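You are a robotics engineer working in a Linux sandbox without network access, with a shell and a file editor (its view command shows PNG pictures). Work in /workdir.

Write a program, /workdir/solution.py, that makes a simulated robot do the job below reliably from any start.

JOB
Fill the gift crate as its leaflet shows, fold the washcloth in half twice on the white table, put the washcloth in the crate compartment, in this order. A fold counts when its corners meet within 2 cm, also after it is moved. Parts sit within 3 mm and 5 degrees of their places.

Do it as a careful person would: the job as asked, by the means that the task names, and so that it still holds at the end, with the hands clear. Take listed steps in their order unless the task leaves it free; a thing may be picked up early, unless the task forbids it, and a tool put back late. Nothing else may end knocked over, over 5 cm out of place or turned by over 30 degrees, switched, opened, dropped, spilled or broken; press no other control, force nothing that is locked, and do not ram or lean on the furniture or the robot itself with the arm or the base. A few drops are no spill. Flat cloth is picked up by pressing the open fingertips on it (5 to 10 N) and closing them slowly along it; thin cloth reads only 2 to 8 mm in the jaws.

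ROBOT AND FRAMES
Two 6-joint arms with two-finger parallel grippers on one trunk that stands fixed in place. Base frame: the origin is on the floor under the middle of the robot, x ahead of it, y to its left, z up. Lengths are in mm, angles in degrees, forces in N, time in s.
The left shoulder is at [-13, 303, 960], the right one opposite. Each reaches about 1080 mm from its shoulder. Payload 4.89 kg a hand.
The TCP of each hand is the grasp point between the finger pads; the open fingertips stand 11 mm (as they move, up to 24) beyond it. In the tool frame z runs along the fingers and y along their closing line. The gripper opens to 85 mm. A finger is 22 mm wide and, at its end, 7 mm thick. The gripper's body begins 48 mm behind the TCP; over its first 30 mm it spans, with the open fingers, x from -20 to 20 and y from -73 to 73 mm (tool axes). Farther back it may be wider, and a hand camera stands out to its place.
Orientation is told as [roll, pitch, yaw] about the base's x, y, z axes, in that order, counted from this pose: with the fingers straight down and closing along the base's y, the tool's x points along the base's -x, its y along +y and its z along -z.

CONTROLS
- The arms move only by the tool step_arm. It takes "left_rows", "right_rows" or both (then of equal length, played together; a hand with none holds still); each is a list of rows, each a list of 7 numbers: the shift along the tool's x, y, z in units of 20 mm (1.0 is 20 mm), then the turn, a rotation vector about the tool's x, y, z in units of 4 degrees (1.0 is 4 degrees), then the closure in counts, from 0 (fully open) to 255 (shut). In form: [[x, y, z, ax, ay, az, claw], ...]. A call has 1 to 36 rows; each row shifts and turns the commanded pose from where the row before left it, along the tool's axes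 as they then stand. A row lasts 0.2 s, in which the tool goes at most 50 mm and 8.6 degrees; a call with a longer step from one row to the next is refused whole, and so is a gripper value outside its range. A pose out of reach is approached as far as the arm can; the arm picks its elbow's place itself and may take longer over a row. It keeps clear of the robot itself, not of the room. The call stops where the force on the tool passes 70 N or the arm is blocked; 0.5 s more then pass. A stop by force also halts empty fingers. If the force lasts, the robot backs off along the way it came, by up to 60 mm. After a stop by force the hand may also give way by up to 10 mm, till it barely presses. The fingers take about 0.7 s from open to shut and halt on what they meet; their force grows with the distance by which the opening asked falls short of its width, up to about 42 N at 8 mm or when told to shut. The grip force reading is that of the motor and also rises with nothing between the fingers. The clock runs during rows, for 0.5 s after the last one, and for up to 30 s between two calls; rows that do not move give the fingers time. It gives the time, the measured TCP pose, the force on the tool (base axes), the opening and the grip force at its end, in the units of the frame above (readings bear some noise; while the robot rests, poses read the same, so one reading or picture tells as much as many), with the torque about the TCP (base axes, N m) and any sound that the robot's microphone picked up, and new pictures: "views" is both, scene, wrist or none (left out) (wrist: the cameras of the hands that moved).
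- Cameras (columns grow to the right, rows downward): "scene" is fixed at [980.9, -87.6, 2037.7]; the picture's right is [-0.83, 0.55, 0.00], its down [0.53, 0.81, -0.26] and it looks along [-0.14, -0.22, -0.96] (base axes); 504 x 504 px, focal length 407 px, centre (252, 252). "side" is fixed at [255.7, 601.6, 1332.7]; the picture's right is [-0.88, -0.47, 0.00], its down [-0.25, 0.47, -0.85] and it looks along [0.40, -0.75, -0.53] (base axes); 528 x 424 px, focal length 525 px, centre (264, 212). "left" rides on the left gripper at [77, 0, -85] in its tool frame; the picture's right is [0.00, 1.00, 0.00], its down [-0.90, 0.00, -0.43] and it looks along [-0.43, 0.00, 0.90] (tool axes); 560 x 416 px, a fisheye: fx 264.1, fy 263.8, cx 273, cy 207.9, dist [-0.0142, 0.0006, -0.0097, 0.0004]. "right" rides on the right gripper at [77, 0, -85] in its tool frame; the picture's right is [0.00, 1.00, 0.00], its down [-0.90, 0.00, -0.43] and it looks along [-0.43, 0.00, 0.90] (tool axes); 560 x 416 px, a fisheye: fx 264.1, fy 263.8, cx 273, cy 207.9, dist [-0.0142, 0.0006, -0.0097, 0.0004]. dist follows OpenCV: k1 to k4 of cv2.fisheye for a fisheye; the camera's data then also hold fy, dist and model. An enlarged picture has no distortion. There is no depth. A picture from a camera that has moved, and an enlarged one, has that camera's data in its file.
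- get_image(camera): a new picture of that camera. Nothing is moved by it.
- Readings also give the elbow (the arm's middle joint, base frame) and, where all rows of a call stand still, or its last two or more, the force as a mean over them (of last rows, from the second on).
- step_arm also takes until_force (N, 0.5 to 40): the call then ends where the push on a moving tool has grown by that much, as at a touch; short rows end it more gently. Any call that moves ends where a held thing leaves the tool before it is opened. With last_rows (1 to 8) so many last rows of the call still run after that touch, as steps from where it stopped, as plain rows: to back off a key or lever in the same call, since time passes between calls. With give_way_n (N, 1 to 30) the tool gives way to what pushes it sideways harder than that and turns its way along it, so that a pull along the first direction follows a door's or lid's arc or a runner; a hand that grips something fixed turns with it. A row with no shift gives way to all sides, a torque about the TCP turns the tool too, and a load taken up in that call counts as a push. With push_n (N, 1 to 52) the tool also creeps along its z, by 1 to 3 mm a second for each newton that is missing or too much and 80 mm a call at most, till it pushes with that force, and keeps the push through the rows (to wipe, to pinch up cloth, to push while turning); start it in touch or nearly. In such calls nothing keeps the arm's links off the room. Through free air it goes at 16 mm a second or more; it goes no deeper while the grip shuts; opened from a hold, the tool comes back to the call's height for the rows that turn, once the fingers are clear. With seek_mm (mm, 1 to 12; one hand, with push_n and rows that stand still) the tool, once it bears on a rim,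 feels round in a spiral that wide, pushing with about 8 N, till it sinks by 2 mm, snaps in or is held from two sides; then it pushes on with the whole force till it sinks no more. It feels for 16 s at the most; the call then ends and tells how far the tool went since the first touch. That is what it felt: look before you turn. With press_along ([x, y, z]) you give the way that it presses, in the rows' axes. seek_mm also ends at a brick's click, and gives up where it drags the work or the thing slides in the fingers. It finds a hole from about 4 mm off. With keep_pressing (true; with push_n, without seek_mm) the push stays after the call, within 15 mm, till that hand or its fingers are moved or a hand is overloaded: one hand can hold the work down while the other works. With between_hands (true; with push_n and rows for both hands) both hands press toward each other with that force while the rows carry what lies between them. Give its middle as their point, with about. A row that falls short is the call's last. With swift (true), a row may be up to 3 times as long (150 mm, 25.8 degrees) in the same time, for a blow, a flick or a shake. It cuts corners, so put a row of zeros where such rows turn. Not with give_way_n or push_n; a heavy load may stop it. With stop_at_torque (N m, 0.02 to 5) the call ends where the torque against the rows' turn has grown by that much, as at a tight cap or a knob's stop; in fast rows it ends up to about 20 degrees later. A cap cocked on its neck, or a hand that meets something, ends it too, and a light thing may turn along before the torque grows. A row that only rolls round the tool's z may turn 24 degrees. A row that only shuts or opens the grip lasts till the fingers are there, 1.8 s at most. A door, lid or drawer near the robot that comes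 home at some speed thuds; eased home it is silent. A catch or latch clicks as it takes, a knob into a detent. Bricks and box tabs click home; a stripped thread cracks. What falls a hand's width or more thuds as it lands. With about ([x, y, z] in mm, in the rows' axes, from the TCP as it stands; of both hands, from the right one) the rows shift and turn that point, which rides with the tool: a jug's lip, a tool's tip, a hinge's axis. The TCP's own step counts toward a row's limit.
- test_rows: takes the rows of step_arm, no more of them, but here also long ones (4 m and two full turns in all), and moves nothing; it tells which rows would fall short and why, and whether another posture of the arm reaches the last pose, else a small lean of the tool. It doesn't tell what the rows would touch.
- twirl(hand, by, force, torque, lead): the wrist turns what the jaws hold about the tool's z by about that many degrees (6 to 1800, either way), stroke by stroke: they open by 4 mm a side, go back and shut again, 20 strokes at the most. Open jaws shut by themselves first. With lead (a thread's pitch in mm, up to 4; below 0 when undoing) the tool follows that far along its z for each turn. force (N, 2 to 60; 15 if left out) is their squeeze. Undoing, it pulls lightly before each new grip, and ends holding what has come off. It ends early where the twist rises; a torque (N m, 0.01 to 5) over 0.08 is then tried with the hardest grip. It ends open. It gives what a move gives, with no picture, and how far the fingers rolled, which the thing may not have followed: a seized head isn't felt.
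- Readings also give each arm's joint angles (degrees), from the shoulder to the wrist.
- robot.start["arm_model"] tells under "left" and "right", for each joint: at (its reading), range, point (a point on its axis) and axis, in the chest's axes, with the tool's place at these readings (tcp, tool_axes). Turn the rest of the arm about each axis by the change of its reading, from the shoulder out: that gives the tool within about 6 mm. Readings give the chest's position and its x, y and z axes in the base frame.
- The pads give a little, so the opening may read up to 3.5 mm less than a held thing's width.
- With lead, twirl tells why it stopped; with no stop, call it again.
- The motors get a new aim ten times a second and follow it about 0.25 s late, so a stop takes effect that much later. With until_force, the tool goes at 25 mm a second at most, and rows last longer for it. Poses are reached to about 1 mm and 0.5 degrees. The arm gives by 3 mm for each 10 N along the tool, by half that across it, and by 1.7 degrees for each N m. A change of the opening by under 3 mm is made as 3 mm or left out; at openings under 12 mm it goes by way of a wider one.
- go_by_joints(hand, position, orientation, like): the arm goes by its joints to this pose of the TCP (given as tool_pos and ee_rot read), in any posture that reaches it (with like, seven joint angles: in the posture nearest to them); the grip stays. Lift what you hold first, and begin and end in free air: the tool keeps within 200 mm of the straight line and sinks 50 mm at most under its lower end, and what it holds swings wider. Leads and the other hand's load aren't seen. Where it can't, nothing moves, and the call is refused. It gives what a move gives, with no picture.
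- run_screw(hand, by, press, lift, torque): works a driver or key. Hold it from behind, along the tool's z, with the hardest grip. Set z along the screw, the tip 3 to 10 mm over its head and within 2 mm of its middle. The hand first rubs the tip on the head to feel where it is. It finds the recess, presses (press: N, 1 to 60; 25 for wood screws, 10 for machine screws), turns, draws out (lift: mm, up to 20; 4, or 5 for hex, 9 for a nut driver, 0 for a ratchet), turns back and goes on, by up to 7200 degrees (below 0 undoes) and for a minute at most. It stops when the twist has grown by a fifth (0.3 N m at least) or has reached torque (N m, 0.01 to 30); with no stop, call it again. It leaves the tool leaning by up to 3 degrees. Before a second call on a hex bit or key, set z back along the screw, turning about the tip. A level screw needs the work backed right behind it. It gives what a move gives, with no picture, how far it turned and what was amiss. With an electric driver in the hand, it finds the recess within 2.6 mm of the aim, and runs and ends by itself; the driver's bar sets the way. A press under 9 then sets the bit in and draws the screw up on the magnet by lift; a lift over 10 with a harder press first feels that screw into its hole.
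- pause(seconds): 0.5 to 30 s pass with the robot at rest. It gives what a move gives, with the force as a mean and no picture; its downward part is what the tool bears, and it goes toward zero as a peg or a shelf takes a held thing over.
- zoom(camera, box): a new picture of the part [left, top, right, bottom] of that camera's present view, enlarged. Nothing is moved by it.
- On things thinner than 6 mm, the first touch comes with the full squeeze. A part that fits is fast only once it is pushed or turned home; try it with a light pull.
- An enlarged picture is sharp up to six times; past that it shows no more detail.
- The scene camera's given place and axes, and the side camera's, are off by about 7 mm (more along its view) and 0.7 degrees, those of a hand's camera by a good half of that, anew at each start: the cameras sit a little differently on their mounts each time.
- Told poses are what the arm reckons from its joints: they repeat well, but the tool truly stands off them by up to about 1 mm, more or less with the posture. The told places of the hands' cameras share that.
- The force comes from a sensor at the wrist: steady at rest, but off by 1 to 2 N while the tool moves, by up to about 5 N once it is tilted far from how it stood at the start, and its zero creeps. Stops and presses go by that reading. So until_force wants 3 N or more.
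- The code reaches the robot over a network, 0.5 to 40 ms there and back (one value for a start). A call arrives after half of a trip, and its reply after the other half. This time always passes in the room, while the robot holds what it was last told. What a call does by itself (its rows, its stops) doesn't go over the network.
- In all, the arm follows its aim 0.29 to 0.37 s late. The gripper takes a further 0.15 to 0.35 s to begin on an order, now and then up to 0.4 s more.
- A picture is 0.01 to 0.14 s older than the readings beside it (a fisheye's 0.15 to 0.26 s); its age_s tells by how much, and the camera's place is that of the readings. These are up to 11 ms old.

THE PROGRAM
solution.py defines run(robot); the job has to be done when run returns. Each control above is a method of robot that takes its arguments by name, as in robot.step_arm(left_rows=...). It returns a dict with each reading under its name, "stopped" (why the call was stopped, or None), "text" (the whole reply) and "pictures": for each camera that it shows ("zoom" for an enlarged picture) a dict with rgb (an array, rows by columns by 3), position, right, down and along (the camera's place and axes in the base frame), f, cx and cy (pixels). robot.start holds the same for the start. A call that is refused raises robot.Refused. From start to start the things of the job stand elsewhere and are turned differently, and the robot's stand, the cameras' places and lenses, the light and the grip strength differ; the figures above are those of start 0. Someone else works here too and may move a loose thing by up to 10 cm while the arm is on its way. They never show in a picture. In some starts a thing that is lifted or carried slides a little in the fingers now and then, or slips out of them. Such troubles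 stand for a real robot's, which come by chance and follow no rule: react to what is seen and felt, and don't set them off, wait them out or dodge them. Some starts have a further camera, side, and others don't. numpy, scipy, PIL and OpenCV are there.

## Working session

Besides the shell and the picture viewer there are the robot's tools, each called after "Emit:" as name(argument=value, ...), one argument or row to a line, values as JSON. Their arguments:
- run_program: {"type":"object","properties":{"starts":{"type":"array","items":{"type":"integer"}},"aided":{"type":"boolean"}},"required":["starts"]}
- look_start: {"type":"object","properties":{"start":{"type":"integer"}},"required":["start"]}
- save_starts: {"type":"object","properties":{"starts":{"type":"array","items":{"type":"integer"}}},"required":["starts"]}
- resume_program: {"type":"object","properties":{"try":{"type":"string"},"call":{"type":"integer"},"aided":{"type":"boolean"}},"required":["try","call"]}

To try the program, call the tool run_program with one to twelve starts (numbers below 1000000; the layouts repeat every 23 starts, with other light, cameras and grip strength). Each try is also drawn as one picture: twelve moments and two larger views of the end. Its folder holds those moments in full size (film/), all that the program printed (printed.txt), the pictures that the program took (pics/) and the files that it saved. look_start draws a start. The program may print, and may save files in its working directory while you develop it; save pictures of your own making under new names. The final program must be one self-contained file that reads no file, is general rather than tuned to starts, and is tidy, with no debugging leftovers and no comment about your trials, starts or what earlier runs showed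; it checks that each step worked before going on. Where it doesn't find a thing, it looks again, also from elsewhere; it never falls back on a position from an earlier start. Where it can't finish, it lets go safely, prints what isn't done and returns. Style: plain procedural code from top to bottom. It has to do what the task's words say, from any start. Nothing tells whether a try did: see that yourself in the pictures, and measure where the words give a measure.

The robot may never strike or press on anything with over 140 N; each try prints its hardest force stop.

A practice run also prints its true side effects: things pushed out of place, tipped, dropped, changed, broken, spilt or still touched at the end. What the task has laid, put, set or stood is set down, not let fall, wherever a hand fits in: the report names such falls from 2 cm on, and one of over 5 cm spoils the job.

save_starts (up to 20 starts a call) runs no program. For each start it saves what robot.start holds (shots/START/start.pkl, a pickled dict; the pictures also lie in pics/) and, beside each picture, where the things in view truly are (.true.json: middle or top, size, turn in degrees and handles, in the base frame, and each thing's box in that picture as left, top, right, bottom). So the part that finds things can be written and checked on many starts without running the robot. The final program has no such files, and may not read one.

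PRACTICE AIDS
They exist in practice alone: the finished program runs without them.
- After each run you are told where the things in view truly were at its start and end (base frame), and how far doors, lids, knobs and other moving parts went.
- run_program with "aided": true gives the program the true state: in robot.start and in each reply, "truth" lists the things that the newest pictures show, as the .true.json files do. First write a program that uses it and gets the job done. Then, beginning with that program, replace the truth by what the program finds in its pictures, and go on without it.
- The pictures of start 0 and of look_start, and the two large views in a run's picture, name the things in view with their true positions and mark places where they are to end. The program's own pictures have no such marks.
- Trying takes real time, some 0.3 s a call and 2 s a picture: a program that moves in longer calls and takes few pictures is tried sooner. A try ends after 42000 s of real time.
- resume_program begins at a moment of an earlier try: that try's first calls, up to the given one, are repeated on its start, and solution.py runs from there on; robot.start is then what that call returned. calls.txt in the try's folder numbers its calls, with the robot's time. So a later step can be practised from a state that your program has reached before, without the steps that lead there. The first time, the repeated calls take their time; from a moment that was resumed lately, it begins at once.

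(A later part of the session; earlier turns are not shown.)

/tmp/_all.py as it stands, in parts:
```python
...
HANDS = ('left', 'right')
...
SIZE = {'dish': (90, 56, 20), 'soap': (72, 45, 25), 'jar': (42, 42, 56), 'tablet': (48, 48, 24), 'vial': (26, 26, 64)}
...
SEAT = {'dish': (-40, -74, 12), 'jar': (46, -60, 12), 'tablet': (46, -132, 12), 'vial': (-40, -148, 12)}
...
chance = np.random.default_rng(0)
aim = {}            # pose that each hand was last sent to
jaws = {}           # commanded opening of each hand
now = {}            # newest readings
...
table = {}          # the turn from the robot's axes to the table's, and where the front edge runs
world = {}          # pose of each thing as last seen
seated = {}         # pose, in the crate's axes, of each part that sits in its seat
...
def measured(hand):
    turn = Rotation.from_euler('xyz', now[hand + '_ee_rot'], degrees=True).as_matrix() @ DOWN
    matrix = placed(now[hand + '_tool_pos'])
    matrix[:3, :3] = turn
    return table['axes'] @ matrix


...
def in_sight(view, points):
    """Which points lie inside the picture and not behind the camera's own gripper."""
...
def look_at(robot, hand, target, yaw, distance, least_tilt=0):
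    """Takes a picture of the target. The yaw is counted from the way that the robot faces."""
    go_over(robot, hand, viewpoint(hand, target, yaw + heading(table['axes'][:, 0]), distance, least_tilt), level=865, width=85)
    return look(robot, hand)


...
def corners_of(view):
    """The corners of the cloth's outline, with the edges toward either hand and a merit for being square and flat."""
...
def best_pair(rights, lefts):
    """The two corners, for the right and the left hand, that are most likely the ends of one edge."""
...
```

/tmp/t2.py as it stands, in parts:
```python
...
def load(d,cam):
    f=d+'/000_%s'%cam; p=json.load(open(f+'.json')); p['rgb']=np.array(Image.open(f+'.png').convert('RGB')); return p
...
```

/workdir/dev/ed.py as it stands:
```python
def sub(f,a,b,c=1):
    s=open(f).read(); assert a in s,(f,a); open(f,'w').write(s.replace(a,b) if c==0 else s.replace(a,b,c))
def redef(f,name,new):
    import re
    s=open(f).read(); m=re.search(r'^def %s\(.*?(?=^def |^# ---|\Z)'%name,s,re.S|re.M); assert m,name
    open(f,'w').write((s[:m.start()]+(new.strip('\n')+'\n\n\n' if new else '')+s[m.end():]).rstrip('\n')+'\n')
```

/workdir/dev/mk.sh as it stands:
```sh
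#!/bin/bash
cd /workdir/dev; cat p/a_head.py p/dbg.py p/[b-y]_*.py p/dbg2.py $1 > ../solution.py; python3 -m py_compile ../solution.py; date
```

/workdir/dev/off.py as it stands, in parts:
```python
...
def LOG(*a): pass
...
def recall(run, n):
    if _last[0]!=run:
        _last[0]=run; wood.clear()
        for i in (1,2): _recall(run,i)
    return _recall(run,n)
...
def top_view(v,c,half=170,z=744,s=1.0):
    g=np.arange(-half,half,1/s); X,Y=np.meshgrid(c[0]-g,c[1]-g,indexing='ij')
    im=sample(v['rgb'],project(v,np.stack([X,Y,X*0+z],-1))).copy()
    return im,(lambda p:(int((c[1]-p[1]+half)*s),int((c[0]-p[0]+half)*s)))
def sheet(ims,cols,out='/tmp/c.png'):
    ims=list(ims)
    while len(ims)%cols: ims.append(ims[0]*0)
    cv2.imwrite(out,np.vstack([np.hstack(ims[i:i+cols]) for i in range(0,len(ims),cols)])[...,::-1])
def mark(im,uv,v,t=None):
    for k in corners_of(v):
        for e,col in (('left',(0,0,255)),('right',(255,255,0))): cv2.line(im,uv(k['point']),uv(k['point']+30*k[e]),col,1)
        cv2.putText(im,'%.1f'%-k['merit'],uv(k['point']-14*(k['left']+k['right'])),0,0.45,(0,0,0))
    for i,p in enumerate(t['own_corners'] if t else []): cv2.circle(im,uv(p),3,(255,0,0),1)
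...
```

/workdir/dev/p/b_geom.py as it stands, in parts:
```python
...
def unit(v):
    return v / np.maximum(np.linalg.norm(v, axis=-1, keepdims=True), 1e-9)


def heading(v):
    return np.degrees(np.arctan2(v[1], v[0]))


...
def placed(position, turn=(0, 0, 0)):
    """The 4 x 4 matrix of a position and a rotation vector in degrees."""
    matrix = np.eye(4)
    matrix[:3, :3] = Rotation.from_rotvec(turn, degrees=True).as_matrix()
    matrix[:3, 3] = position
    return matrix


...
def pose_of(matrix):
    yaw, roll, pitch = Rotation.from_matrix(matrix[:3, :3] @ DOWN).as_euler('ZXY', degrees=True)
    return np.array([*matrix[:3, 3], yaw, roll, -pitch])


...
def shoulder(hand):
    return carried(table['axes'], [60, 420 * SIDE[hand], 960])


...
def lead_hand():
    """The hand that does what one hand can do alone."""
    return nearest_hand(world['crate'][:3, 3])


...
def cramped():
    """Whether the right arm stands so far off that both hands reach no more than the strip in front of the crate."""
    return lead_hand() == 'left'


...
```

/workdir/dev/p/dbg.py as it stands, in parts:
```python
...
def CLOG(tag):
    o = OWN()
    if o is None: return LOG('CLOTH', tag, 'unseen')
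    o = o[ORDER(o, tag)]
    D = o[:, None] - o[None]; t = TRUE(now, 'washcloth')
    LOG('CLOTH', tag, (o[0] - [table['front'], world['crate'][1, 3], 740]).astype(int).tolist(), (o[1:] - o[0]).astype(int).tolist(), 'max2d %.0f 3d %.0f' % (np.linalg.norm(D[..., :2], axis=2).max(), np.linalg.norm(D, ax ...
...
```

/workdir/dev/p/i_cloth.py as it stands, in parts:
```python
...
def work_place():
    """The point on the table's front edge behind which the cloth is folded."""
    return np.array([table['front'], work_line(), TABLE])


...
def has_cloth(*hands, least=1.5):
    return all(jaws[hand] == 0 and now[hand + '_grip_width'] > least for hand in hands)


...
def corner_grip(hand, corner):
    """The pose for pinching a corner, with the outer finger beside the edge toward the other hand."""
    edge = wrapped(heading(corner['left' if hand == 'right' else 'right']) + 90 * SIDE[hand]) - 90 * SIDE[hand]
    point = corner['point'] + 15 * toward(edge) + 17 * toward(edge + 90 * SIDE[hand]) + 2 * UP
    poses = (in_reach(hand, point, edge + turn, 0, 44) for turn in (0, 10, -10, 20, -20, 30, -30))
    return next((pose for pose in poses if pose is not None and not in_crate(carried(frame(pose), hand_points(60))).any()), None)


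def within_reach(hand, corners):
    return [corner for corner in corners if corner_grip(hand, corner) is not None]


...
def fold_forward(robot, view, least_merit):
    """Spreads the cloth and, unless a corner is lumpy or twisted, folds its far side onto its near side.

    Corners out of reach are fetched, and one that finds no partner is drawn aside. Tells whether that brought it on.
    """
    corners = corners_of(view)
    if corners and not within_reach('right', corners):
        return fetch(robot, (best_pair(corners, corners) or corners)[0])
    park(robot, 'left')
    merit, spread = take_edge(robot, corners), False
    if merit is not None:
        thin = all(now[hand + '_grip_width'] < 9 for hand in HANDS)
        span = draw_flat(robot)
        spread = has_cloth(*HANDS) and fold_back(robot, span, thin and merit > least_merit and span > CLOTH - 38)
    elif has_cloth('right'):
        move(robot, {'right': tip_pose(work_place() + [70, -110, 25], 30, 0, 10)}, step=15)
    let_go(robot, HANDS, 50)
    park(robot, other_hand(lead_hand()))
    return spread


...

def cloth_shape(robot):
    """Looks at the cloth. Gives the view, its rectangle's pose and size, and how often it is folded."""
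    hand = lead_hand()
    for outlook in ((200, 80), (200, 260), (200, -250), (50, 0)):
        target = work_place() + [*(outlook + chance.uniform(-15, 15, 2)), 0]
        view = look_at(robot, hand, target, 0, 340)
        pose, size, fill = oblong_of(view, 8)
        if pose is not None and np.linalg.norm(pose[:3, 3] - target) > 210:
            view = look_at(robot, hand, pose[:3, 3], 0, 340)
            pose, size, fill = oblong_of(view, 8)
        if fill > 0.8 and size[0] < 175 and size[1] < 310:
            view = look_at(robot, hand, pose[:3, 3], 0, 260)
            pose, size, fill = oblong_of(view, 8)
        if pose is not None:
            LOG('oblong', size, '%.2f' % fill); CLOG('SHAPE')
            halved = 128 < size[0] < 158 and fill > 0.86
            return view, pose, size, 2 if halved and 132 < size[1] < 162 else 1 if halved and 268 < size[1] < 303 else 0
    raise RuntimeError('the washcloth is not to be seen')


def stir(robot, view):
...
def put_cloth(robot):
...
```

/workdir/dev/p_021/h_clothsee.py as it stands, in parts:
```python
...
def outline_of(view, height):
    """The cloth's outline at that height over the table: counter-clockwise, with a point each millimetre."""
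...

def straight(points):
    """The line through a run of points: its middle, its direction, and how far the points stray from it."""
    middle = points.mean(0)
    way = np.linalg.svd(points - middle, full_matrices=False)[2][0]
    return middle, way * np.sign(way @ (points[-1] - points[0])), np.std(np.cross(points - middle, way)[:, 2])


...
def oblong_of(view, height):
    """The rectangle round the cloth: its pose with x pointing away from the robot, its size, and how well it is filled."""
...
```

```bash
cd /workdir/dev; cat off.py; cat cl.py; cat ed.py; grep -n "def go_over" -A32 p/*.py | cut -d- -f3- | cut -c1-200; grep -n "def look_at" -A30 p/*.py | cut -d- -f3- | cut -c1-200; grep -n "def park" -A14 p/*.py | cut -d- -f3- | cut -c1-200
```

```text
import sys, pickle, json, glob, os
sys.path.insert(0,'/workdir/dev')
from vis import grid
_src=''.join(open('/workdir/dev/p/'+f).read() for f in sorted(os.listdir('/workdir/dev/p')) if f[1]=='_')
open('/tmp/_all.py','w').write(_src)
exec(compile(_src,'/tmp/_all.py','exec'))
np.set_printoptions(suppress=True, precision=2, linewidth=220)
def LOG(*a): pass
table['axes']=np.eye(4)
def truths(k):
    T={}
    for f in glob.glob(f'/workdir/shots/{k%23}/pics/*.true.json'):
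        for t in json.load(open(f))['things']: T[t['name']]=t
    return T
def views9(k):
    V=pickle.load(open(f'/workdir/runs/009_start{k}/views.pkl','rb')); out={}
    for n,v in V.items():
        h='left' if n.startswith('cloth') else 'right'
        base=V[n.replace('z','')]
        now[h+'_tool_pos']=base[2][:3,3]; now[h+'_ee_rot']=Rotation.from_matrix(base[2][:3,:3]@DOWN).as_euler('xyz',degrees=True); now[h+'_grip_width']=85.3
        out[n]=view_of(v[0],h); out[n]['truth']=base[1]
    return out
def draw(view, pts, col=(255,0,0), s=2, im=None):
    im=cv2.resize(view['rgb'],None,fx=s,fy=s,interpolation=cv2.INTER_CUBIC) if im is None else im
    for u in project(view,pts): cv2.circle(im,(int((u[0]+.5)*s),int((u[1]+.5)*s)),1,col,-1)
    return im
def TR(*a): return ''
NOISE=INHAND=TRC=CERR=CLOG=TR
_last=[None]
def recall(run, n):
    if _last[0]!=run:
        _last[0]=run; wood.clear()
        for i in (1,2): _recall(run,i)
    return _recall(run,n)
def _recall(run, n):
    raw, nw, w, m, wh, *tb = pickle.load(open(f'/workdir/runs/{run}/v/{n:03d}.pkl','rb'))
    for d,s in ((now,nw),(world,w),(mount,m),(white,wh)): d.clear(); d.update(s)
    table['front']=w['crate'][0,3]-245 if 'crate' in w else 0
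    table.update(tb[0] if tb else {'axes':np.eye(4)})
    raw=dict(raw); raw['rgb']=cv2.imdecode(raw.pop('png'),1)
    v=view_of(raw,raw['name']); return v
TN={'dish':'bamboo soap dish','soap':'honey soap','jar':'bath salts jar','tablet':'pink bath tablet','vial':'bath oil vial'}
def true_pose(t,n): return placed(np.array(t['centre'])-[0,0,SIZE[n][2]//2],(0,0,t['yaw']))
def allviews(pat):
    for f in sorted(glob.glob(f'/workdir/runs/{pat}/v/*.pkl')):
        run,i=f.split('/')[3],int(f[-7:-4]); yield run,i,recall(run,i)
def cloth_true():
    return next((t for t in now.get('truth',[]) if t['name']=='washcloth'),None)
def top_view(v,c,half=170,z=744,s=1.0):
    g=np.arange(-half,half,1/s); X,Y=np.meshgrid(c[0]-g,c[1]-g,indexing='ij')
    im=sample(v['rgb'],project(v,np.stack([X,Y,X*0+z],-1))).copy()
    return im,(lambda p:(int((c[1]-p[1]+half)*s),int((c[0]-p[0]+half)*s)))
def sheet(ims,cols,out='/tmp/c.png'):
    ims=list(ims)
    while len(ims)%cols: ims.append(ims[0]*0)
    cv2.imwrite(out,np.vstack([np.hstack(ims[i:i+cols]) for i in range(0,len(ims),cols)])[...,::-1])
def mark(im,uv,v,t=None):
    for k in corners_of(v):
        for e,col in (('left',(0,0,255)),('right',(255,255,0))): cv2.line(im,uv(k['point']),uv(k['point']+30*k[e]),col,1)
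        cv2.putText(im,'%.1f'%-k['merit'],uv(k['point']-14*(k['left']+k['right'])),0,0.45,(0,0,0))
    for i,p in enumerate(t['own_corners'] if t else []): cv2.circle(im,uv(p),3,(255,0,0),1)
import re
def looks(run,pat,back=0):
    out=[];last=[]
    for l in open(f'/workdir/runs/{run}/log.txt'):
        if ' look ' in l: last.append(int(l.split()[2]))
        if re.search(pat,l): out.append(last[-1-back])
    return out
import re,sys,glob,ast,numpy as np
for f in sorted(glob.glob('/workdir/runs/%s*/log.txt'%sys.argv[1]),key=lambda f:int(re.findall(r'start(\d+)',f)[0])):
    L=open(f).read().replace('np.float64','').split('\n'); V=ast.literal_eval(re.search(r'\{.*?\}',L[0]).group(0))
    S=[(l.split()[2],ast.literal_eval(re.search(r'\[\[.*\]\]',l).group(0)),re.search(r'max2d (\d+) 3d (\d+)',l).groups()) for l in L if ' CLOTH ' in l and '[[' in l]
    sh=[s for s in S if s[0]=='SHAPE']; out=[]
    fm=lambda p:' '.join('%d,%d,%d'%tuple(q) for q in p)
    if len(sh)>=3:
        a=np.array(sh[1][1]); out+=['f1 %d,%d %d,%d len%d'%(*a[0,:2],*(a[1]-a[2])[:2],a[2,1]),'f2 '+fm(sh[2][1])]
    for s in S:
        if s[0] in sys.argv[2].split(','): out.append(s[0][:3]+' '+fm(s[1])+' =%s/%s'%s[2])
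    print(re.findall(r'start(\d+)',f)[0],'/'.join(str(V.get(k)) for k in sys.argv[3].split(',')),'n%d'%len(sh),' | '.join(out))
def sub(f,a,b,c=1):
    s=open(f).read(); assert a in s,(f,a); open(f,'w').write(s.replace(a,b) if c==0 else s.replace(a,b,c))
def redef(f,name,new):
    import re
    s=open(f).read(); m=re.search(r'^def %s\(.*?(?=^def |^# ---|\Z)'%name,s,re.S|re.M); assert m,name
    open(f,'w').write((s[:m.start()]+(new.strip('\n')+'\n\n\n' if new else '')+s[m.end():]).rstrip('\n')+'\n')
p/g_parts.py:4:def go_over(robot, hand, pose, level=880, **options):
    """Takes an empty hand to a pose by way of a level that clears everything on the table, and slowly below that."""
    way = [here(hand), np.array(pose, float)]
    above = [{hand: end + RISE * max(0, level - end[2])} for end in way]
    if not move(robot, *above[int(way[0][2] > level - 3):], step=45, **options):
        return False
    return way[1][2] > level - 1 or move(robot, {hand: way[1]}, step=16)


def viewpoint(hand, target, yaw, distance, least_tilt=0):
    """A pose within reach from which the hand's camera has the target in the free part of its picture."""
    for tilt in range(least_tilt, 50, 5):
        pose = np.array([0, 0, 0, yaw, 0, tilt], float)
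        pose[:3] = target - carried(frame(pose), np.array([77, 0, -85]) + distance * np.array([-0.26, 0, 0.966]))
        if arm_layout(hand, pose)[0] < STRETCH - 10:
            break
    return pose


def look_at(robot, hand, target, yaw, distance, least_tilt=0):
    """Takes a picture of the target. The yaw is counted from the way that the robot faces."""
    go_over(robot, hand, viewpoint(hand, target, yaw + heading(table['axes'][:, 0]), distance, least_tilt), level=865, width=85)
    return look(robot, hand)


def park(robot, hand):
    go_over(robot, hand, np.array([shoulder(hand)[0] + 420, work_line() + 330 * SIDE[hand], 1000, -30 * SIDE[hand], 0, 0]), width=85)


def square_up():
    """Turns the axes that places are given in, so that they run along those of the crate and the table."""
    angle = heading(world['crate'][:, 0])
    for notes, name in ((table, 'axes'), (world, 'crate')):
p/g_parts.py:23:def look_at(robot, hand, target, yaw, distance, least_tilt=0):
    """Takes a picture of the target. The yaw is counted from the way that the robot faces."""
    go_over(robot, hand, viewpoint(hand, target, yaw + heading(table['axes'][:, 0]), distance, least_tilt), level=865, width=85)
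    return look(robot, hand)


def park(robot, hand):
    go_over(robot, hand, np.array([shoulder(hand)[0] + 420, work_line() + 330 * SIDE[hand], 1000, -30 * SIDE[hand], 0, 0]), width=85)


def square_up():
    """Turns the axes that places are given in, so that they run along those of the crate and the table."""
    angle = heading(world['crate'][:, 0])
    for notes, name in ((table, 'axes'), (world, 'crate')):
        notes[name] = placed((0, 0, 0), -angle * UP) @ notes[name]
    aim.update({hand: pose_of(measured(hand)) for hand in HANDS})


def sight_crate(robot):
    """Finds the crate roughly from afar. If it is hidden, each arm in turn draws back and looks out as well."""
    cameras = [name for name in ('scene', 'side') if name in robot.start['pictures']]
    for hand in (None, *HANDS):
        if hand is not None:
            out = (here(hand)[:3] - shoulder(hand)) * (1 - UP)
            drawn_back = shoulder(hand) + min(400, np.linalg.norm(out)) * unit(out) + 130 * UP
            move(robot, {hand: np.array([*drawn_back, heading(out), 0, 30])}, step=25)
            cameras.append(hand)
        if any(spot_crate(look(robot, name), 0.55 if name in HANDS else 0.42) for name in cameras):
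            white.clear()
            wood.clear()
            return square_up()
p/g_parts.py:29:def park(robot, hand):
    go_over(robot, hand, np.array([shoulder(hand)[0] + 420, work_line() + 330 * SIDE[hand], 1000, -30 * SIDE[hand], 0, 0]), width=85)


def square_up():
    """Turns the axes that places are given in, so that they run along those of the crate and the table."""
    angle = heading(world['crate'][:, 0])
    for notes, name in ((table, 'axes'), (world, 'crate')):
        notes[name] = placed((0, 0, 0), -angle * UP) @ notes[name]
    aim.update({hand: pose_of(measured(hand)) for hand in HANDS})


def sight_crate(robot):
    """Finds the crate roughly from afar. If it is hidden, each arm in turn draws back and looks out as well."""
    cameras = [name for name in ('scene', 'side') if name in robot.start['pictures']]
```

```bash
cd /workdir/runs; for r in 024_start157 024_start111; do echo == $r; awk '/calibrated right/{f=1} f' $r/log.txt | sed -E 's/, \[[-0-9., ]+\], \[[-0-9., ]+\], \[[-0-9., ]+\], / /g' | cut -c1-170 | head -62; done
```

```text
== 024_start157
284.8 calibrated right 0.8360215053763441 [ 1.8 -0.6  4.2]
290.5 move [('r' [-0.04, 0.01, 0.01], 85.1)]   
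292.5 move [('l' [0.02, -0.05, 0.0], 85.1)]   
292.5 look 32 left
295.5 move [('l' [0.06, -0.07, 0.0], 85.1)]   
295.5 look 33 left
295.5 oblong [200.9 230.6] 0.69
295.5 CLOTH SHAPE [341, 371, 7] [[-38, -88, -4], [-206, 85, -4], [-2, 125, -4]] max2d 242 3d 242 open 0.43 top 49.0
298.4 move [('l' [0.01, 0.06, 0.01], 70.4)]   
298.4 look 34 left
298.4 corner left c2 [1.  0.8 1. ] merit -0.8 moved 1
300.8 move [('l' [0.03, -0.02, 0.01], 44.5)]   
301.8 move [('l' [0.08, -0.02, 0.01], 44.5)]   
307.2 pinched left [777.4 180.6   3.2] tilt 0.0 yaw -71 4.3 
308.3 move [('l' [0.07, -0.02, -0.03], 4.3)]   
312.3 move [('l' [-0.07, 0.02, -0.09], 4.3)]   
314.2 grip 50 [(50.0, 0.1, [0.0, -0.3, -0.7])] 
315.4 move [('l' [0.07, -0.01, 0.0], 50.0)]   
316.4 move [('l' [0.1, -0.01, -0.01], 50.0)]   
316.4 CLOTH fetched [331, 362, 19] [[-45, -164, -16], [-311, -149, -16], [-247, 112, -16]] max2d 346 3d 346 open 0.81 top 35.0
319.5 move [('l' [0.0, -0.03, -0.01], 84.8)]   
319.5 look 35 left
319.5 oblong [266.  259.6] 0.69
319.5 CLOTH SHAPE [331, 362, 19] [[-45, -164, -16], [-311, -149, -16], [-247, 112, -16]] max2d 346 3d 346 open 0.81 top 35.0
322.8 move [('l' [0.14, 0.02, -0.01], 84.8)]   
326.5 move [('r' [-0.27, -0.24, 0.0], 70.4)]   
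326.5 look 36 right
326.5 corner right c2 [2.9 0.  1. ] merit -1.4 moved 3
328.9 move [('r' [-0.26, -0.23, 0.0], 44.5)]   
329.9 move [('r' [-0.17, -0.21, -0.02], 44.5)]   
337.5 pinched right [659.4 -39.3   7.7] tilt 35.0 yaw 73 5.2 
338.5 move [('r' [-0.17, -0.19, -0.02], 4.3)]   
342.9 move [('r' [-0.08, -0.16, 0.04], 4.3)]   
345.0 grip 50 [(50.0, 0.1, [0.3, -0.3, -0.7]), (49.7, 0.0, [-0.3, 1.1, -0.4])] 
346.2 move [('l' [0.1, -0.04, -0.01], 50.0), ('r' [-0.06, -0.09, -0.01], 49.7)]   
347.2 move [('l' [0.07, 0.01, -0.01], 50.0), ('r' [-0.06, -0.09, 0.0], 49.7)]   
351.6 move [('r' [0.07, -0.11, 0.01], 85.1)]   
353.4 move [('l' [0.06, -0.01, 0.0], 84.8)]   
353.4 look 37 left
353.4 oblong [163.2 372.8] 0.72
353.4 CLOTH SHAPE [33, 287, 3] [[113, -156, 0], [8, -392, 1], [-36, -200, -149]] max2d 393 3d 393 open 0.66 top 47.0
353.4 STIR [ 745.4 -179.5  761.3   87.2    0.     0. ]
359.2 move [('l' [0.03, 0.01, 0.0], 43.9)]   
360.2 move [('l' [0.01, -0.06, 0.01], 43.9)]   
364.0 move [('l' [-0.01, 0.0, 0.0], 43.9)] stopped in row 16 (left hand): the force on the tool changed by as muc ASTRAY 
365.0 move [('l' [0.08, 0.01, -0.02], 43.9)]   
366.1 move [('l' [0.09, 0.03, 0.01], 43.9)]   
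374.9 pinched left [ 745.8 -180.1    8.2] tilt -0.10000015230859617 yaw 87 0.4 
376.1 move [('l' [0.03, 0.08, -0.01], 0.0)] stopped in row 2 (left hand): the held thing left the tool; the comman  !!stopped in row 2 (left hand): the held thing left th
382.7 move [('l' [0.07, 0.04, 0.01], 0.0)]   
384.5 grip 50 [(50.0, 0.1, [0.0, -0.3, -0.7])] 
385.8 move [('l' [0.02, -0.07, -0.01], 50.0)]   
386.7 move [('l' [0.02, -0.02, -0.02], 50.0)]   
391.2 move [('l' [0.01, -0.02, -0.01], 85.1)]   
391.2 look 38 left
391.2 oblong [160.8 372.8] 0.73
391.2 CLOTH SHAPE [33, 287, 3] [[119, -154, 1], [8, -392, 0], [-38, -201, -150]] max2d 393 3d 393 open 0.66 top 41.0
394.5 move [('l' [0.08, -0.07, 0.01], 85.1)]   
397.2 grip 50 [(50.0, 0.1, [-0.4, -0.4, -0.8]), (50.4, 0.1, [-0.1, 0.0, -0.7])] 
398.5 move [('l' [0.03, 0.01, -0.01], 50.0), ('r' [0.03, -0.06, -0.01], 50.4)]   
399.3 move [('l' [0.0, -0.04, -0.01], 50.0), ('r' [0.03, -0.08, -0.01], 50.4)]   
401.0 move [('r' [0.02, -0.02, 0.01], 85.1)]   
== 024_start111
301.6 calibrated right 0.7951482479784366 [-0.2  1.8  1.7]
306.5 move [('r' [0.1, 0.01, -0.01], 85.3)]   
309.2 move [('l' [-0.01, -0.04, 0.0], 85.3)]   
309.2 look 35 left
313.1 move [('l' [-0.01, -0.08, -0.01], 85.3)]   
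313.1 look 36 left
313.1 oblong [202.4 231. ] 0.69
313.1 CLOTH SHAPE [340, 373, 7] [[-38, -88, -4], [-206, 85, -4], [-2, 125, -4]] max2d 242 3d 242 open 0.43 top 49.0
316.0 move [('l' [-0.13, 0.01, -0.01], 70.4)]   
316.0 look 37 left
316.0 corner left c2 [ 0.6 -0.1  1. ] merit -0.8 moved 0
318.5 move [('l' [-0.07, -0.02, -0.01], 44.4)]   
319.5 move [('l' [-0.05, -0.02, 0.0], 44.4)]   
329.4 pinched left [776.8 181.4   3.2] tilt 0.0 yaw -71 6.9 
331.1 move [('l' [0.01, -0.07, -0.04], 4.1)]   
335.3 move [('l' [-0.15, -0.06, -0.12], 4.1)]   
337.2 grip 50 [(49.6, 0.0, [-0.4, 0.8, -0.2])] 
338.4 move [('l' [-0.01, -0.04, -0.02], 49.6)]   
339.5 move [('l' [-0.06, -0.06, 0.0], 49.6)]   
339.5 CLOTH fetched [322, 375, 11] [[-31, -182, -8], [-298, -195, -8], [-264, 74, -8]] max2d 356 3d 356 open 0.84 top 30.0
341.9 move [('l' [-0.03, -0.06, -0.02], 85.3)]   
341.9 look 38 left
341.9 oblong [271. 267.] 0.71
341.9 CLOTH SHAPE [322, 375, 11] [[-31, -182, -8], [-298, -195, -8], [-264, 74, -8]] max2d 356 3d 356 open 0.84 top 30.0
345.4 move [('l' [-0.06, 0.01, 0.0], 85.3)]   
349.2 move [('r' [0.09, -0.03, -0.19], 70.4)]   
349.2 look 39 right
349.2 corner right c2 [ 0.6 -2.4  1. ] merit -1.5 moved 2
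351.6 move [('r' [0.05, -0.07, -0.12], 44.4)]   
352.7 move [('r' [0.05, -0.04, -0.15], 44.4)]   
357.5 pinched right [661.9 -74.3   9. ] tilt 35.0 yaw 74 4.1 
358.6 move [('r' [0.14, -0.08, -0.16], 4.1)]   
362.6 move [('r' [0.03, -0.09, 0.04], 4.1)]   
364.7 grip 50 [(50.4, 0.1, [-0.2, 0.7, -0.3]), (50.0, 0.1, [-0.4, -0.5, 0.3])] 
366.0 move [('l' [-0.08, -0.02, -0.01], 50.4), ('r' [0.05, 0.0, -0.02], 50.0)]   
367.0 move [('l' [-0.05, -0.07, -0.01], 50.4), ('r' [0.11, 0.0, -0.02], 50.0)]   
370.6 move [('r' [0.04, 0.01, 0.0], 85.3)]   
373.3 move [('l' [-0.07, 0.02, 0.0], 85.3)]   
373.3 look 40 left
373.3 oblong [160.  378.8] 0.74
373.3 CLOTH SHAPE [42, 293, 4] [[108, -154, 0], [3, -393, 0], [-48, -199, -148]] max2d 393 3d 393 open 0.67 top 47.0
373.3 STIR [ 747.5 -175.1  761.3   86.8    0.     0. ]
379.3 move [('l' [-0.12, -0.07, 0.0], 44.4)]   
381.2 move [('l' [-0.05, -0.07, -0.01], 44.4)]   
384.9 move [('l' [-0.02, -0.05, 0.0], 44.4)] stopped in row 16 (left hand): the force on the tool changed by as muc ASTRAY 
386.0 move [('l' [-0.08, -0.1, -0.03], 44.4)]   
387.0 move [('l' [-0.01, -0.05, 0.0], 44.4)]   
391.1 pinched left [ 748.7 -176.7   34.1] tilt -0.20000121846596328 yaw 87 2.8 
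392.1 move [('l' [-0.11, -0.03, -0.03], 2.8)]   
398.8 move [('l' [0.0, -0.01, 0.01], 2.8)]   
400.6 grip 50 [(50.0, 0.0, [0.4, 0.0, -0.5])] 
401.9 move [('l' [-0.07, -0.01, -0.02], 50.0)]   
402.8 move [('l' [-0.06, -0.07, -0.01], 50.0)]   
407.2 move [('l' [-0.12, 0.01, -0.03], 85.3)]   
407.2 look 41 left
410.4 move [('l' [-0.03, -0.01, 0.0], 85.3)]   
410.4 look 42 left
410.4 oblong [274.8 277.8] 0.91
410.4 CLOTH SHAPE [15, 542, 4] [[245, 43, -1], [306, -214, 1], [38, -268, -1]] max2d 375 3d 375 open 0.96 top 32.0
413.7 grip 50 [(50.0, 0.1, [0.0, 0.1, -0.5])] 
414.9 move [('l' [-0.03, -0.06, -0.01], 50.0)]   
415.8 move [('l' [0.0, -0.03, -0.01], 50.0)]   
```

```bash
cd /workdir/dev; cat > /tmp/a.py <<'E'
exec(open('/workdir/dev/off.py').read())
ims=[]
for run,n in (('024_start157',33),('024_start157',35),('024_start111',38)):
    v=recall(run,n); table['front']=620
    cs=corners_of(v)
    print(run,n,'front',table['front'],'crate',world['crate'][:2,3],'sh',shoulder('left'),shoulder('right'))
    for c in cs:
        print('  ',c['point'],'%.1f'%c['merit'],'L',heading(c['left']).round(),'R',heading(c['right']).round(),corner_grip('left',c),corner_grip('right',c))
    p=best_pair(within_reach('right',cs),cs)
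    print(' pair',p and (p[0]['point'],p[1]['point']))
    im,uv=top_view(v,[780,20],half=260); mark(im,uv,v); ims.append(im)
sheet(ims,3)
E
python3 /tmp/a.py
```

```text
024_start157 33 front 620 crate [ 874.27 -268.9 ] sh [340.55 253.03 960.  ] [-256.09 -338.26  960.  ]
   [964.72  94.7  744.  ] -4.9 L -108.0 R 141.0 None None
   [958.44 228.76 744.  ] -1.9 L -98.0 R 176.0 [ 942.35  212.79  767.3  -153.81    0.      0.  ] None
   [755.49 188.95 744.  ] -0.9 L 19.0 R -72.0 [776.31 179.98 767.3  -71.87   0.     0.  ] None
 pair None
024_start157 35 front 620 crate [ 874.27 -268.9 ] sh [340.55 253.03 960.  ] [-256.09 -338.26  960.  ]
   [906.82 -69.89 744.  ] -1.1 L -180.0 R 84.0 [891.46 -53.22 767.3   84.07   0.     0.  ] None
   [964.74 102.47 744.  ] -3.2 L -144.0 R 134.0 None None
   [638.82 -56.38 744.  ] -1.5 L 93.0 R -1.0 [654.2  -39.72 767.3   -1.3    0.     0.  ] [651.42 -52.15 769.76  73.16   0.    35.  ]
 pair (array([638.82, -56.38, 744.  ]), array([964.74, 102.47, 744.  ]))
024_start111 38 front 620 crate [ 873.49 -269.17] sh [340.13 253.59 960.  ] [-255.52 -338.69  960.  ]
   [911.99 -76.15 744.  ] -1.3 L -175.0 R 89.0 [895.32 -60.79 767.3   88.74   0.     0.  ] None
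   [949.93 111.5  744.  ] -2.7 L -124.0 R 152.0 None None
   [642.58 -90.3  744.  ] -1.6 L 99.0 R 2.0 [657.02 -72.82 767.3    1.88   0.     0.  ] [654.45 -86.37 769.39  78.51   0.    40.  ]
 pair (array([642.58, -90.3 , 744.  ]), array([949.93, 111.5 , 744.  ]))
```

View /tmp/c.png

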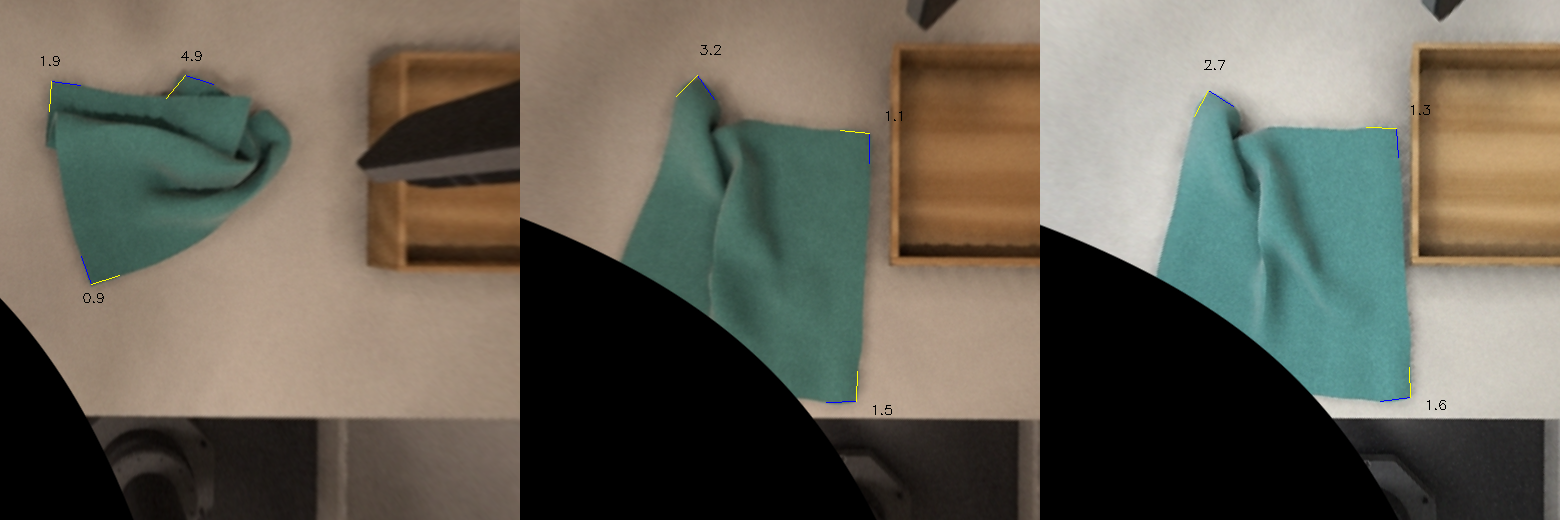

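```bash
cd /workdir/dev/p; python3 - <<'E'
import sys; sys.path.insert(0,'..')
from ed import *
redef('i_cloth.py','cloth_shape','''
def cloth_shape(robot):
    """Looks at the cloth. Gives the view, its rectangle's pose and size, and how often it is folded."""
    hand = lead_hand()
    for outlook in ((200, 80), (200, 260), (200, -250), (50, 0)):
        view = look_at(robot, hand, work_place() + [*(outlook + chance.uniform(-15, 15, 2)), 0], 0, 340)
        pose, size, fill = oblong_of(view, 8)
        for _ in range(2):
            if pose is not None and cut_off(view):
                view = look_at(robot, hand, pose[:3, 3], 0, 340)
                pose, size, fill = oblong_of(view, 8)
        if fill > 0.8 and size[0] < 175 and size[1] < 310:
            view = look_at(robot, hand, pose[:3, 3], 0, 260)
            pose, size, fill = oblong_of(view, 8)
        if pose is not None:
            LOG('oblong', size, '%.2f' % fill); CLOG('SHAPE')
            halved = 128 < size[0] < 158 and fill > 0.86
            return view, pose, size, 2 if halved and 132 < size[1] < 162 else 1 if halved and 268 < size[1] < 303 else 0
    raise RuntimeError('the washcloth is not to be seen')
''')
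sub('h_clothsee.py','def straight(points):','''def cut_off(view):
    """Whether the cloth runs out of the picture or behind the fingers."""
    outline = outline_of(view, 8)
    return not in_sight(view, outline + 10 * unit(outline - outline.mean(0))).all()


def straight(points):''')
sub('i_cloth.py',"    elif has_cloth('right'):\n","    elif has_cloth('right') and not cramped():\n")
E
cd ..; cat > /tmp/a.py <<'E'
exec(open('/workdir/dev/off.py').read())
import glob
for run in sorted(os.listdir('/workdir/runs')):
    if run[:3] not in ('024','020'): continue
    out=[]
    L=open(f'/workdir/runs/{run}/log.txt').read().split('\n'); last=[]
    for l in L:
        if ' look ' in l: last.append(int(l.split()[2]))
        if 'CLOTH SHAPE' in l:
            for n in last[-2:]:
                try: v=recall(run,n)
                except Exception as e: continue
                if abs(v['tool'][2,3]-740)>150 and outline_of(v,8) is not None: out.append((n,int(cut_off(v))))
    print(run,out)
E
python3 /tmp/a.py; grep -n "" /workdir/runs/024_start157/calls.txt | awk 'NR<4'; grep -E " (284\.8|290\.5|316\.4|319\.5)" /workdir/runs/024_start157/calls.txt | cut -c1-120;  wc -l /workdir/runs/024_start157/calls.txt
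```

```text
020_start115 [(28, 1), (29, 0), (35, 0), (40, 0), (41, 0), (44, 0), (45, 0), (47, 0), (48, 0), (51, 0), (52, 0), (55, 0), (56, 0)]
020_start116 [(12, 0), (18, 0), (19, 0), (22, 0), (23, 0), (25, 0), (26, 0), (28, 0), (29, 0), (31, 0), (32, 0)]
020_start117 [(26, 1), (27, 0), (33, 0), (38, 0), (43, 0), (44, 0), (47, 0), (48, 0), (50, 0), (51, 0), (54, 0), (55, 0), (57, 0), (58, 0)]
020_start118 [(11, 1), (12, 0), (18, 0), (19, 0), (22, 0), (23, 0), (25, 0), (28, 0), (31, 0)]
020_start119 [(11, 1), (12, 0), (18, 0), (19, 0), (22, 0), (23, 0), (25, 0), (26, 0), (28, 0), (29, 0), (31, 0), (32, 0)]
020_start120 [(11, 1), (12, 0), (18, 0), (23, 0), (24, 0), (27, 0), (28, 0), (30, 0), (31, 0), (34, 0), (35, 0), (37, 0), (38, 0)]
020_start121 [(15, 1), (16, 0), (22, 0), (27, 0), (28, 0), (31, 0), (32, 0), (34, 0), (35, 0), (38, 0), (39, 0), (42, 0), (43, 0)]
020_start122 [(16, 1), (17, 0), (23, 0), (28, 0), (29, 0), (32, 0), (33, 0), (35, 0), (36, 0), (39, 0), (40, 0), (43, 0), (44, 0)]
020_start123 [(11, 1), (12, 0), (18, 0), (19, 0), (22, 0), (23, 0), (25, 0), (26, 0), (29, 0), (30, 0), (32, 0), (33, 0)]
020_start124 [(11, 1), (12, 0), (18, 0), (19, 0), (22, 0), (23, 0), (25, 0), (26, 0), (28, 0), (29, 0), (32, 0), (33, 0)]
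020_start125 [(15, 1), (16, 0), (22, 1), (23, 0), (26, 1), (27, 0), (29, 0), (30, 0), (32, 0), (33, 0), (36, 0), (37, 0)]
020_start126 [(15, 1), (16, 0), (22, 0), (27, 1), (28, 0), (31, 0), (32, 0), (34, 0), (35, 0), (38, 0), (39, 0), (42, 0), (43, 0)]
024_start111 [(35, 1), (36, 0), (38, 1), (40, 1), (41, 1), (42, 1), (43, 1), (44, 1), (45, 1), (46, 1), (46, 1), (47, 1)]
024_start134 [(42, 1), (43, 0), (45, 1), (45, 1), (46, 1), (46, 1), (47, 1), (48, 1), (49, 1), (52, 0), (53, 1), (54, 0)]
024_start157 [(32, 1), (33, 0), (35, 1), (37, 1), (37, 1), (38, 1), (38, 1), (39, 1)]
024_start38 [(45, 1), (46, 0), (52, 0), (53, 0), (56, 0), (57, 0)]
024_start42 [(41, 1), (42, 0), (44, 1), (46, 1), (47, 1), (48, 0), (53, 0), (54, 1), (55, 0), (57, 1)]
024_start44 [(32, 0), (38, 0), (39, 0), (42, 0), (43, 0)]
024_start45 [(31, 1), (32, 0), (38, 0), (43, 0), (44, 0), (47, 0), (48, 0)]
024_start65 [(49, 1), (50, 0), (52, 1), (52, 1), (53, 1), (53, 1), (54, 1), (56, 1), (57, 0), (59, 1), (61, 1)]
024_start88 [(32, 1), (33, 0), (35, 1), (37, 0), (38, 1), (39, 0), (43, 1), (43, 1), (44, 1), (45, 1), (46, 0)]
1:1 0.0 s get_image
2:2 3.9 s step_arm
3:3 7.2 s step_arm
147 284.8 s step_arm
150 290.5 s step_arm
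167 316.4 s step_arm
168 319.5 s step_arm
260 /workdir/runs/024_start157/calls.txt
```

```bash
cd /workdir/dev; cat > x10.py <<'E'
V = dict(fx=40, fy=225, dx=140, dz=125)
_cs, _count = cloth_shape, [0]
def cloth_shape(robot):
    _count[0] += 1
    if _count[0] > 3: raise RuntimeError('enough')
    return _cs(robot)
def run(robot):
    raw, nw, w, m, wh, tb = pickle.load(open('/workdir/runs/024_start157/v/035.pkl', 'rb'))
    for d, s in ((world, w), (mount, m), (white, wh), (table, tb)): d.update(s)
    seated.update({n: placed(SEAT.get(n, SEAT['dish']), (0, 0, 90)) for n in SIZE})
    now.update(robot.start)
    aim.update({hand: pose_of(measured(hand)) for hand in HANDS})
    jaws.update({hand: round(now[hand + '_grip_width']) for hand in HANDS})
    LOG('V', V)
    try:
        put_cloth(robot)
    except RuntimeError as trouble:
        LOG('FAILED', trouble)
E
./mk.sh x10.py
```

```text
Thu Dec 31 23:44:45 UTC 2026
```

Emit:
resume_program(
  try="024_start157",
  call=167,
  aided=true,
)

```text
start 157: the program ran to its end; ended at 496 s after 105 calls; force stops 0; side effects: none; picture: runs/025_start157/film.png
truly, at the start (base frame, mm): bamboo soap dish middle [548.0, 523.0, 750.0], turned -69.0 degrees; honey soap middle [631.0, 343.0, 752.0], turned 154.0 degrees; bath salts jar middle [909.0, 123.0, 768.0], turned 155.0 degrees; pink bath tablet middle [789.0, 239.0, 752.0], turned -50.0 degrees; bath oil vial middle [765.0, 163.0, 772.0], turned 3.0 degrees; washcloth middle [541.0, 700.0, 755.0], its own corners [[603.0, 754.0, 747.0], [639.0, 664.0, 743.0], [397.0, 668.0, 743.0], [512.0, 841.0, 743.0]], 43% lying open; white table top [744.0, 642.0, 740.0], turned -45.0 degrees; crate compartment top [751.0, 486.0, 746.0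], turned -45.0 degrees
truly, at the end (base frame, mm): bamboo soap dish middle [832.0, 350.0, 762.0], turned -45.0 degrees; honey soap middle [832.0, 349.0, 778.0], turned 135.0 degrees; bath salts jar middle [881.0, 421.0, 780.0], turned -170.0 degrees; pink bath tablet middle [932.0, 370.0, 764.0], turned -78.0 degrees; bath oil vial middle [883.0, 298.0, 784.0], turned -29.0 degrees; washcloth middle [679.0, 336.0, 757.0], its own corners [[558.0, 308.0, 743.0], [765.0, 322.0, 756.0], [680.0, 224.0, 758.0], [565.0, 442.0, 744.0]], 39% lying open; white table top [744.0, 642.0, 740.0], turned -45.0 degrees; crate compartment top [751.0, 486.0, 746.0], turned -45.0 degrees; gift crate middle [807.0, 430.0, 757.0], turned -45.0 degrees
```

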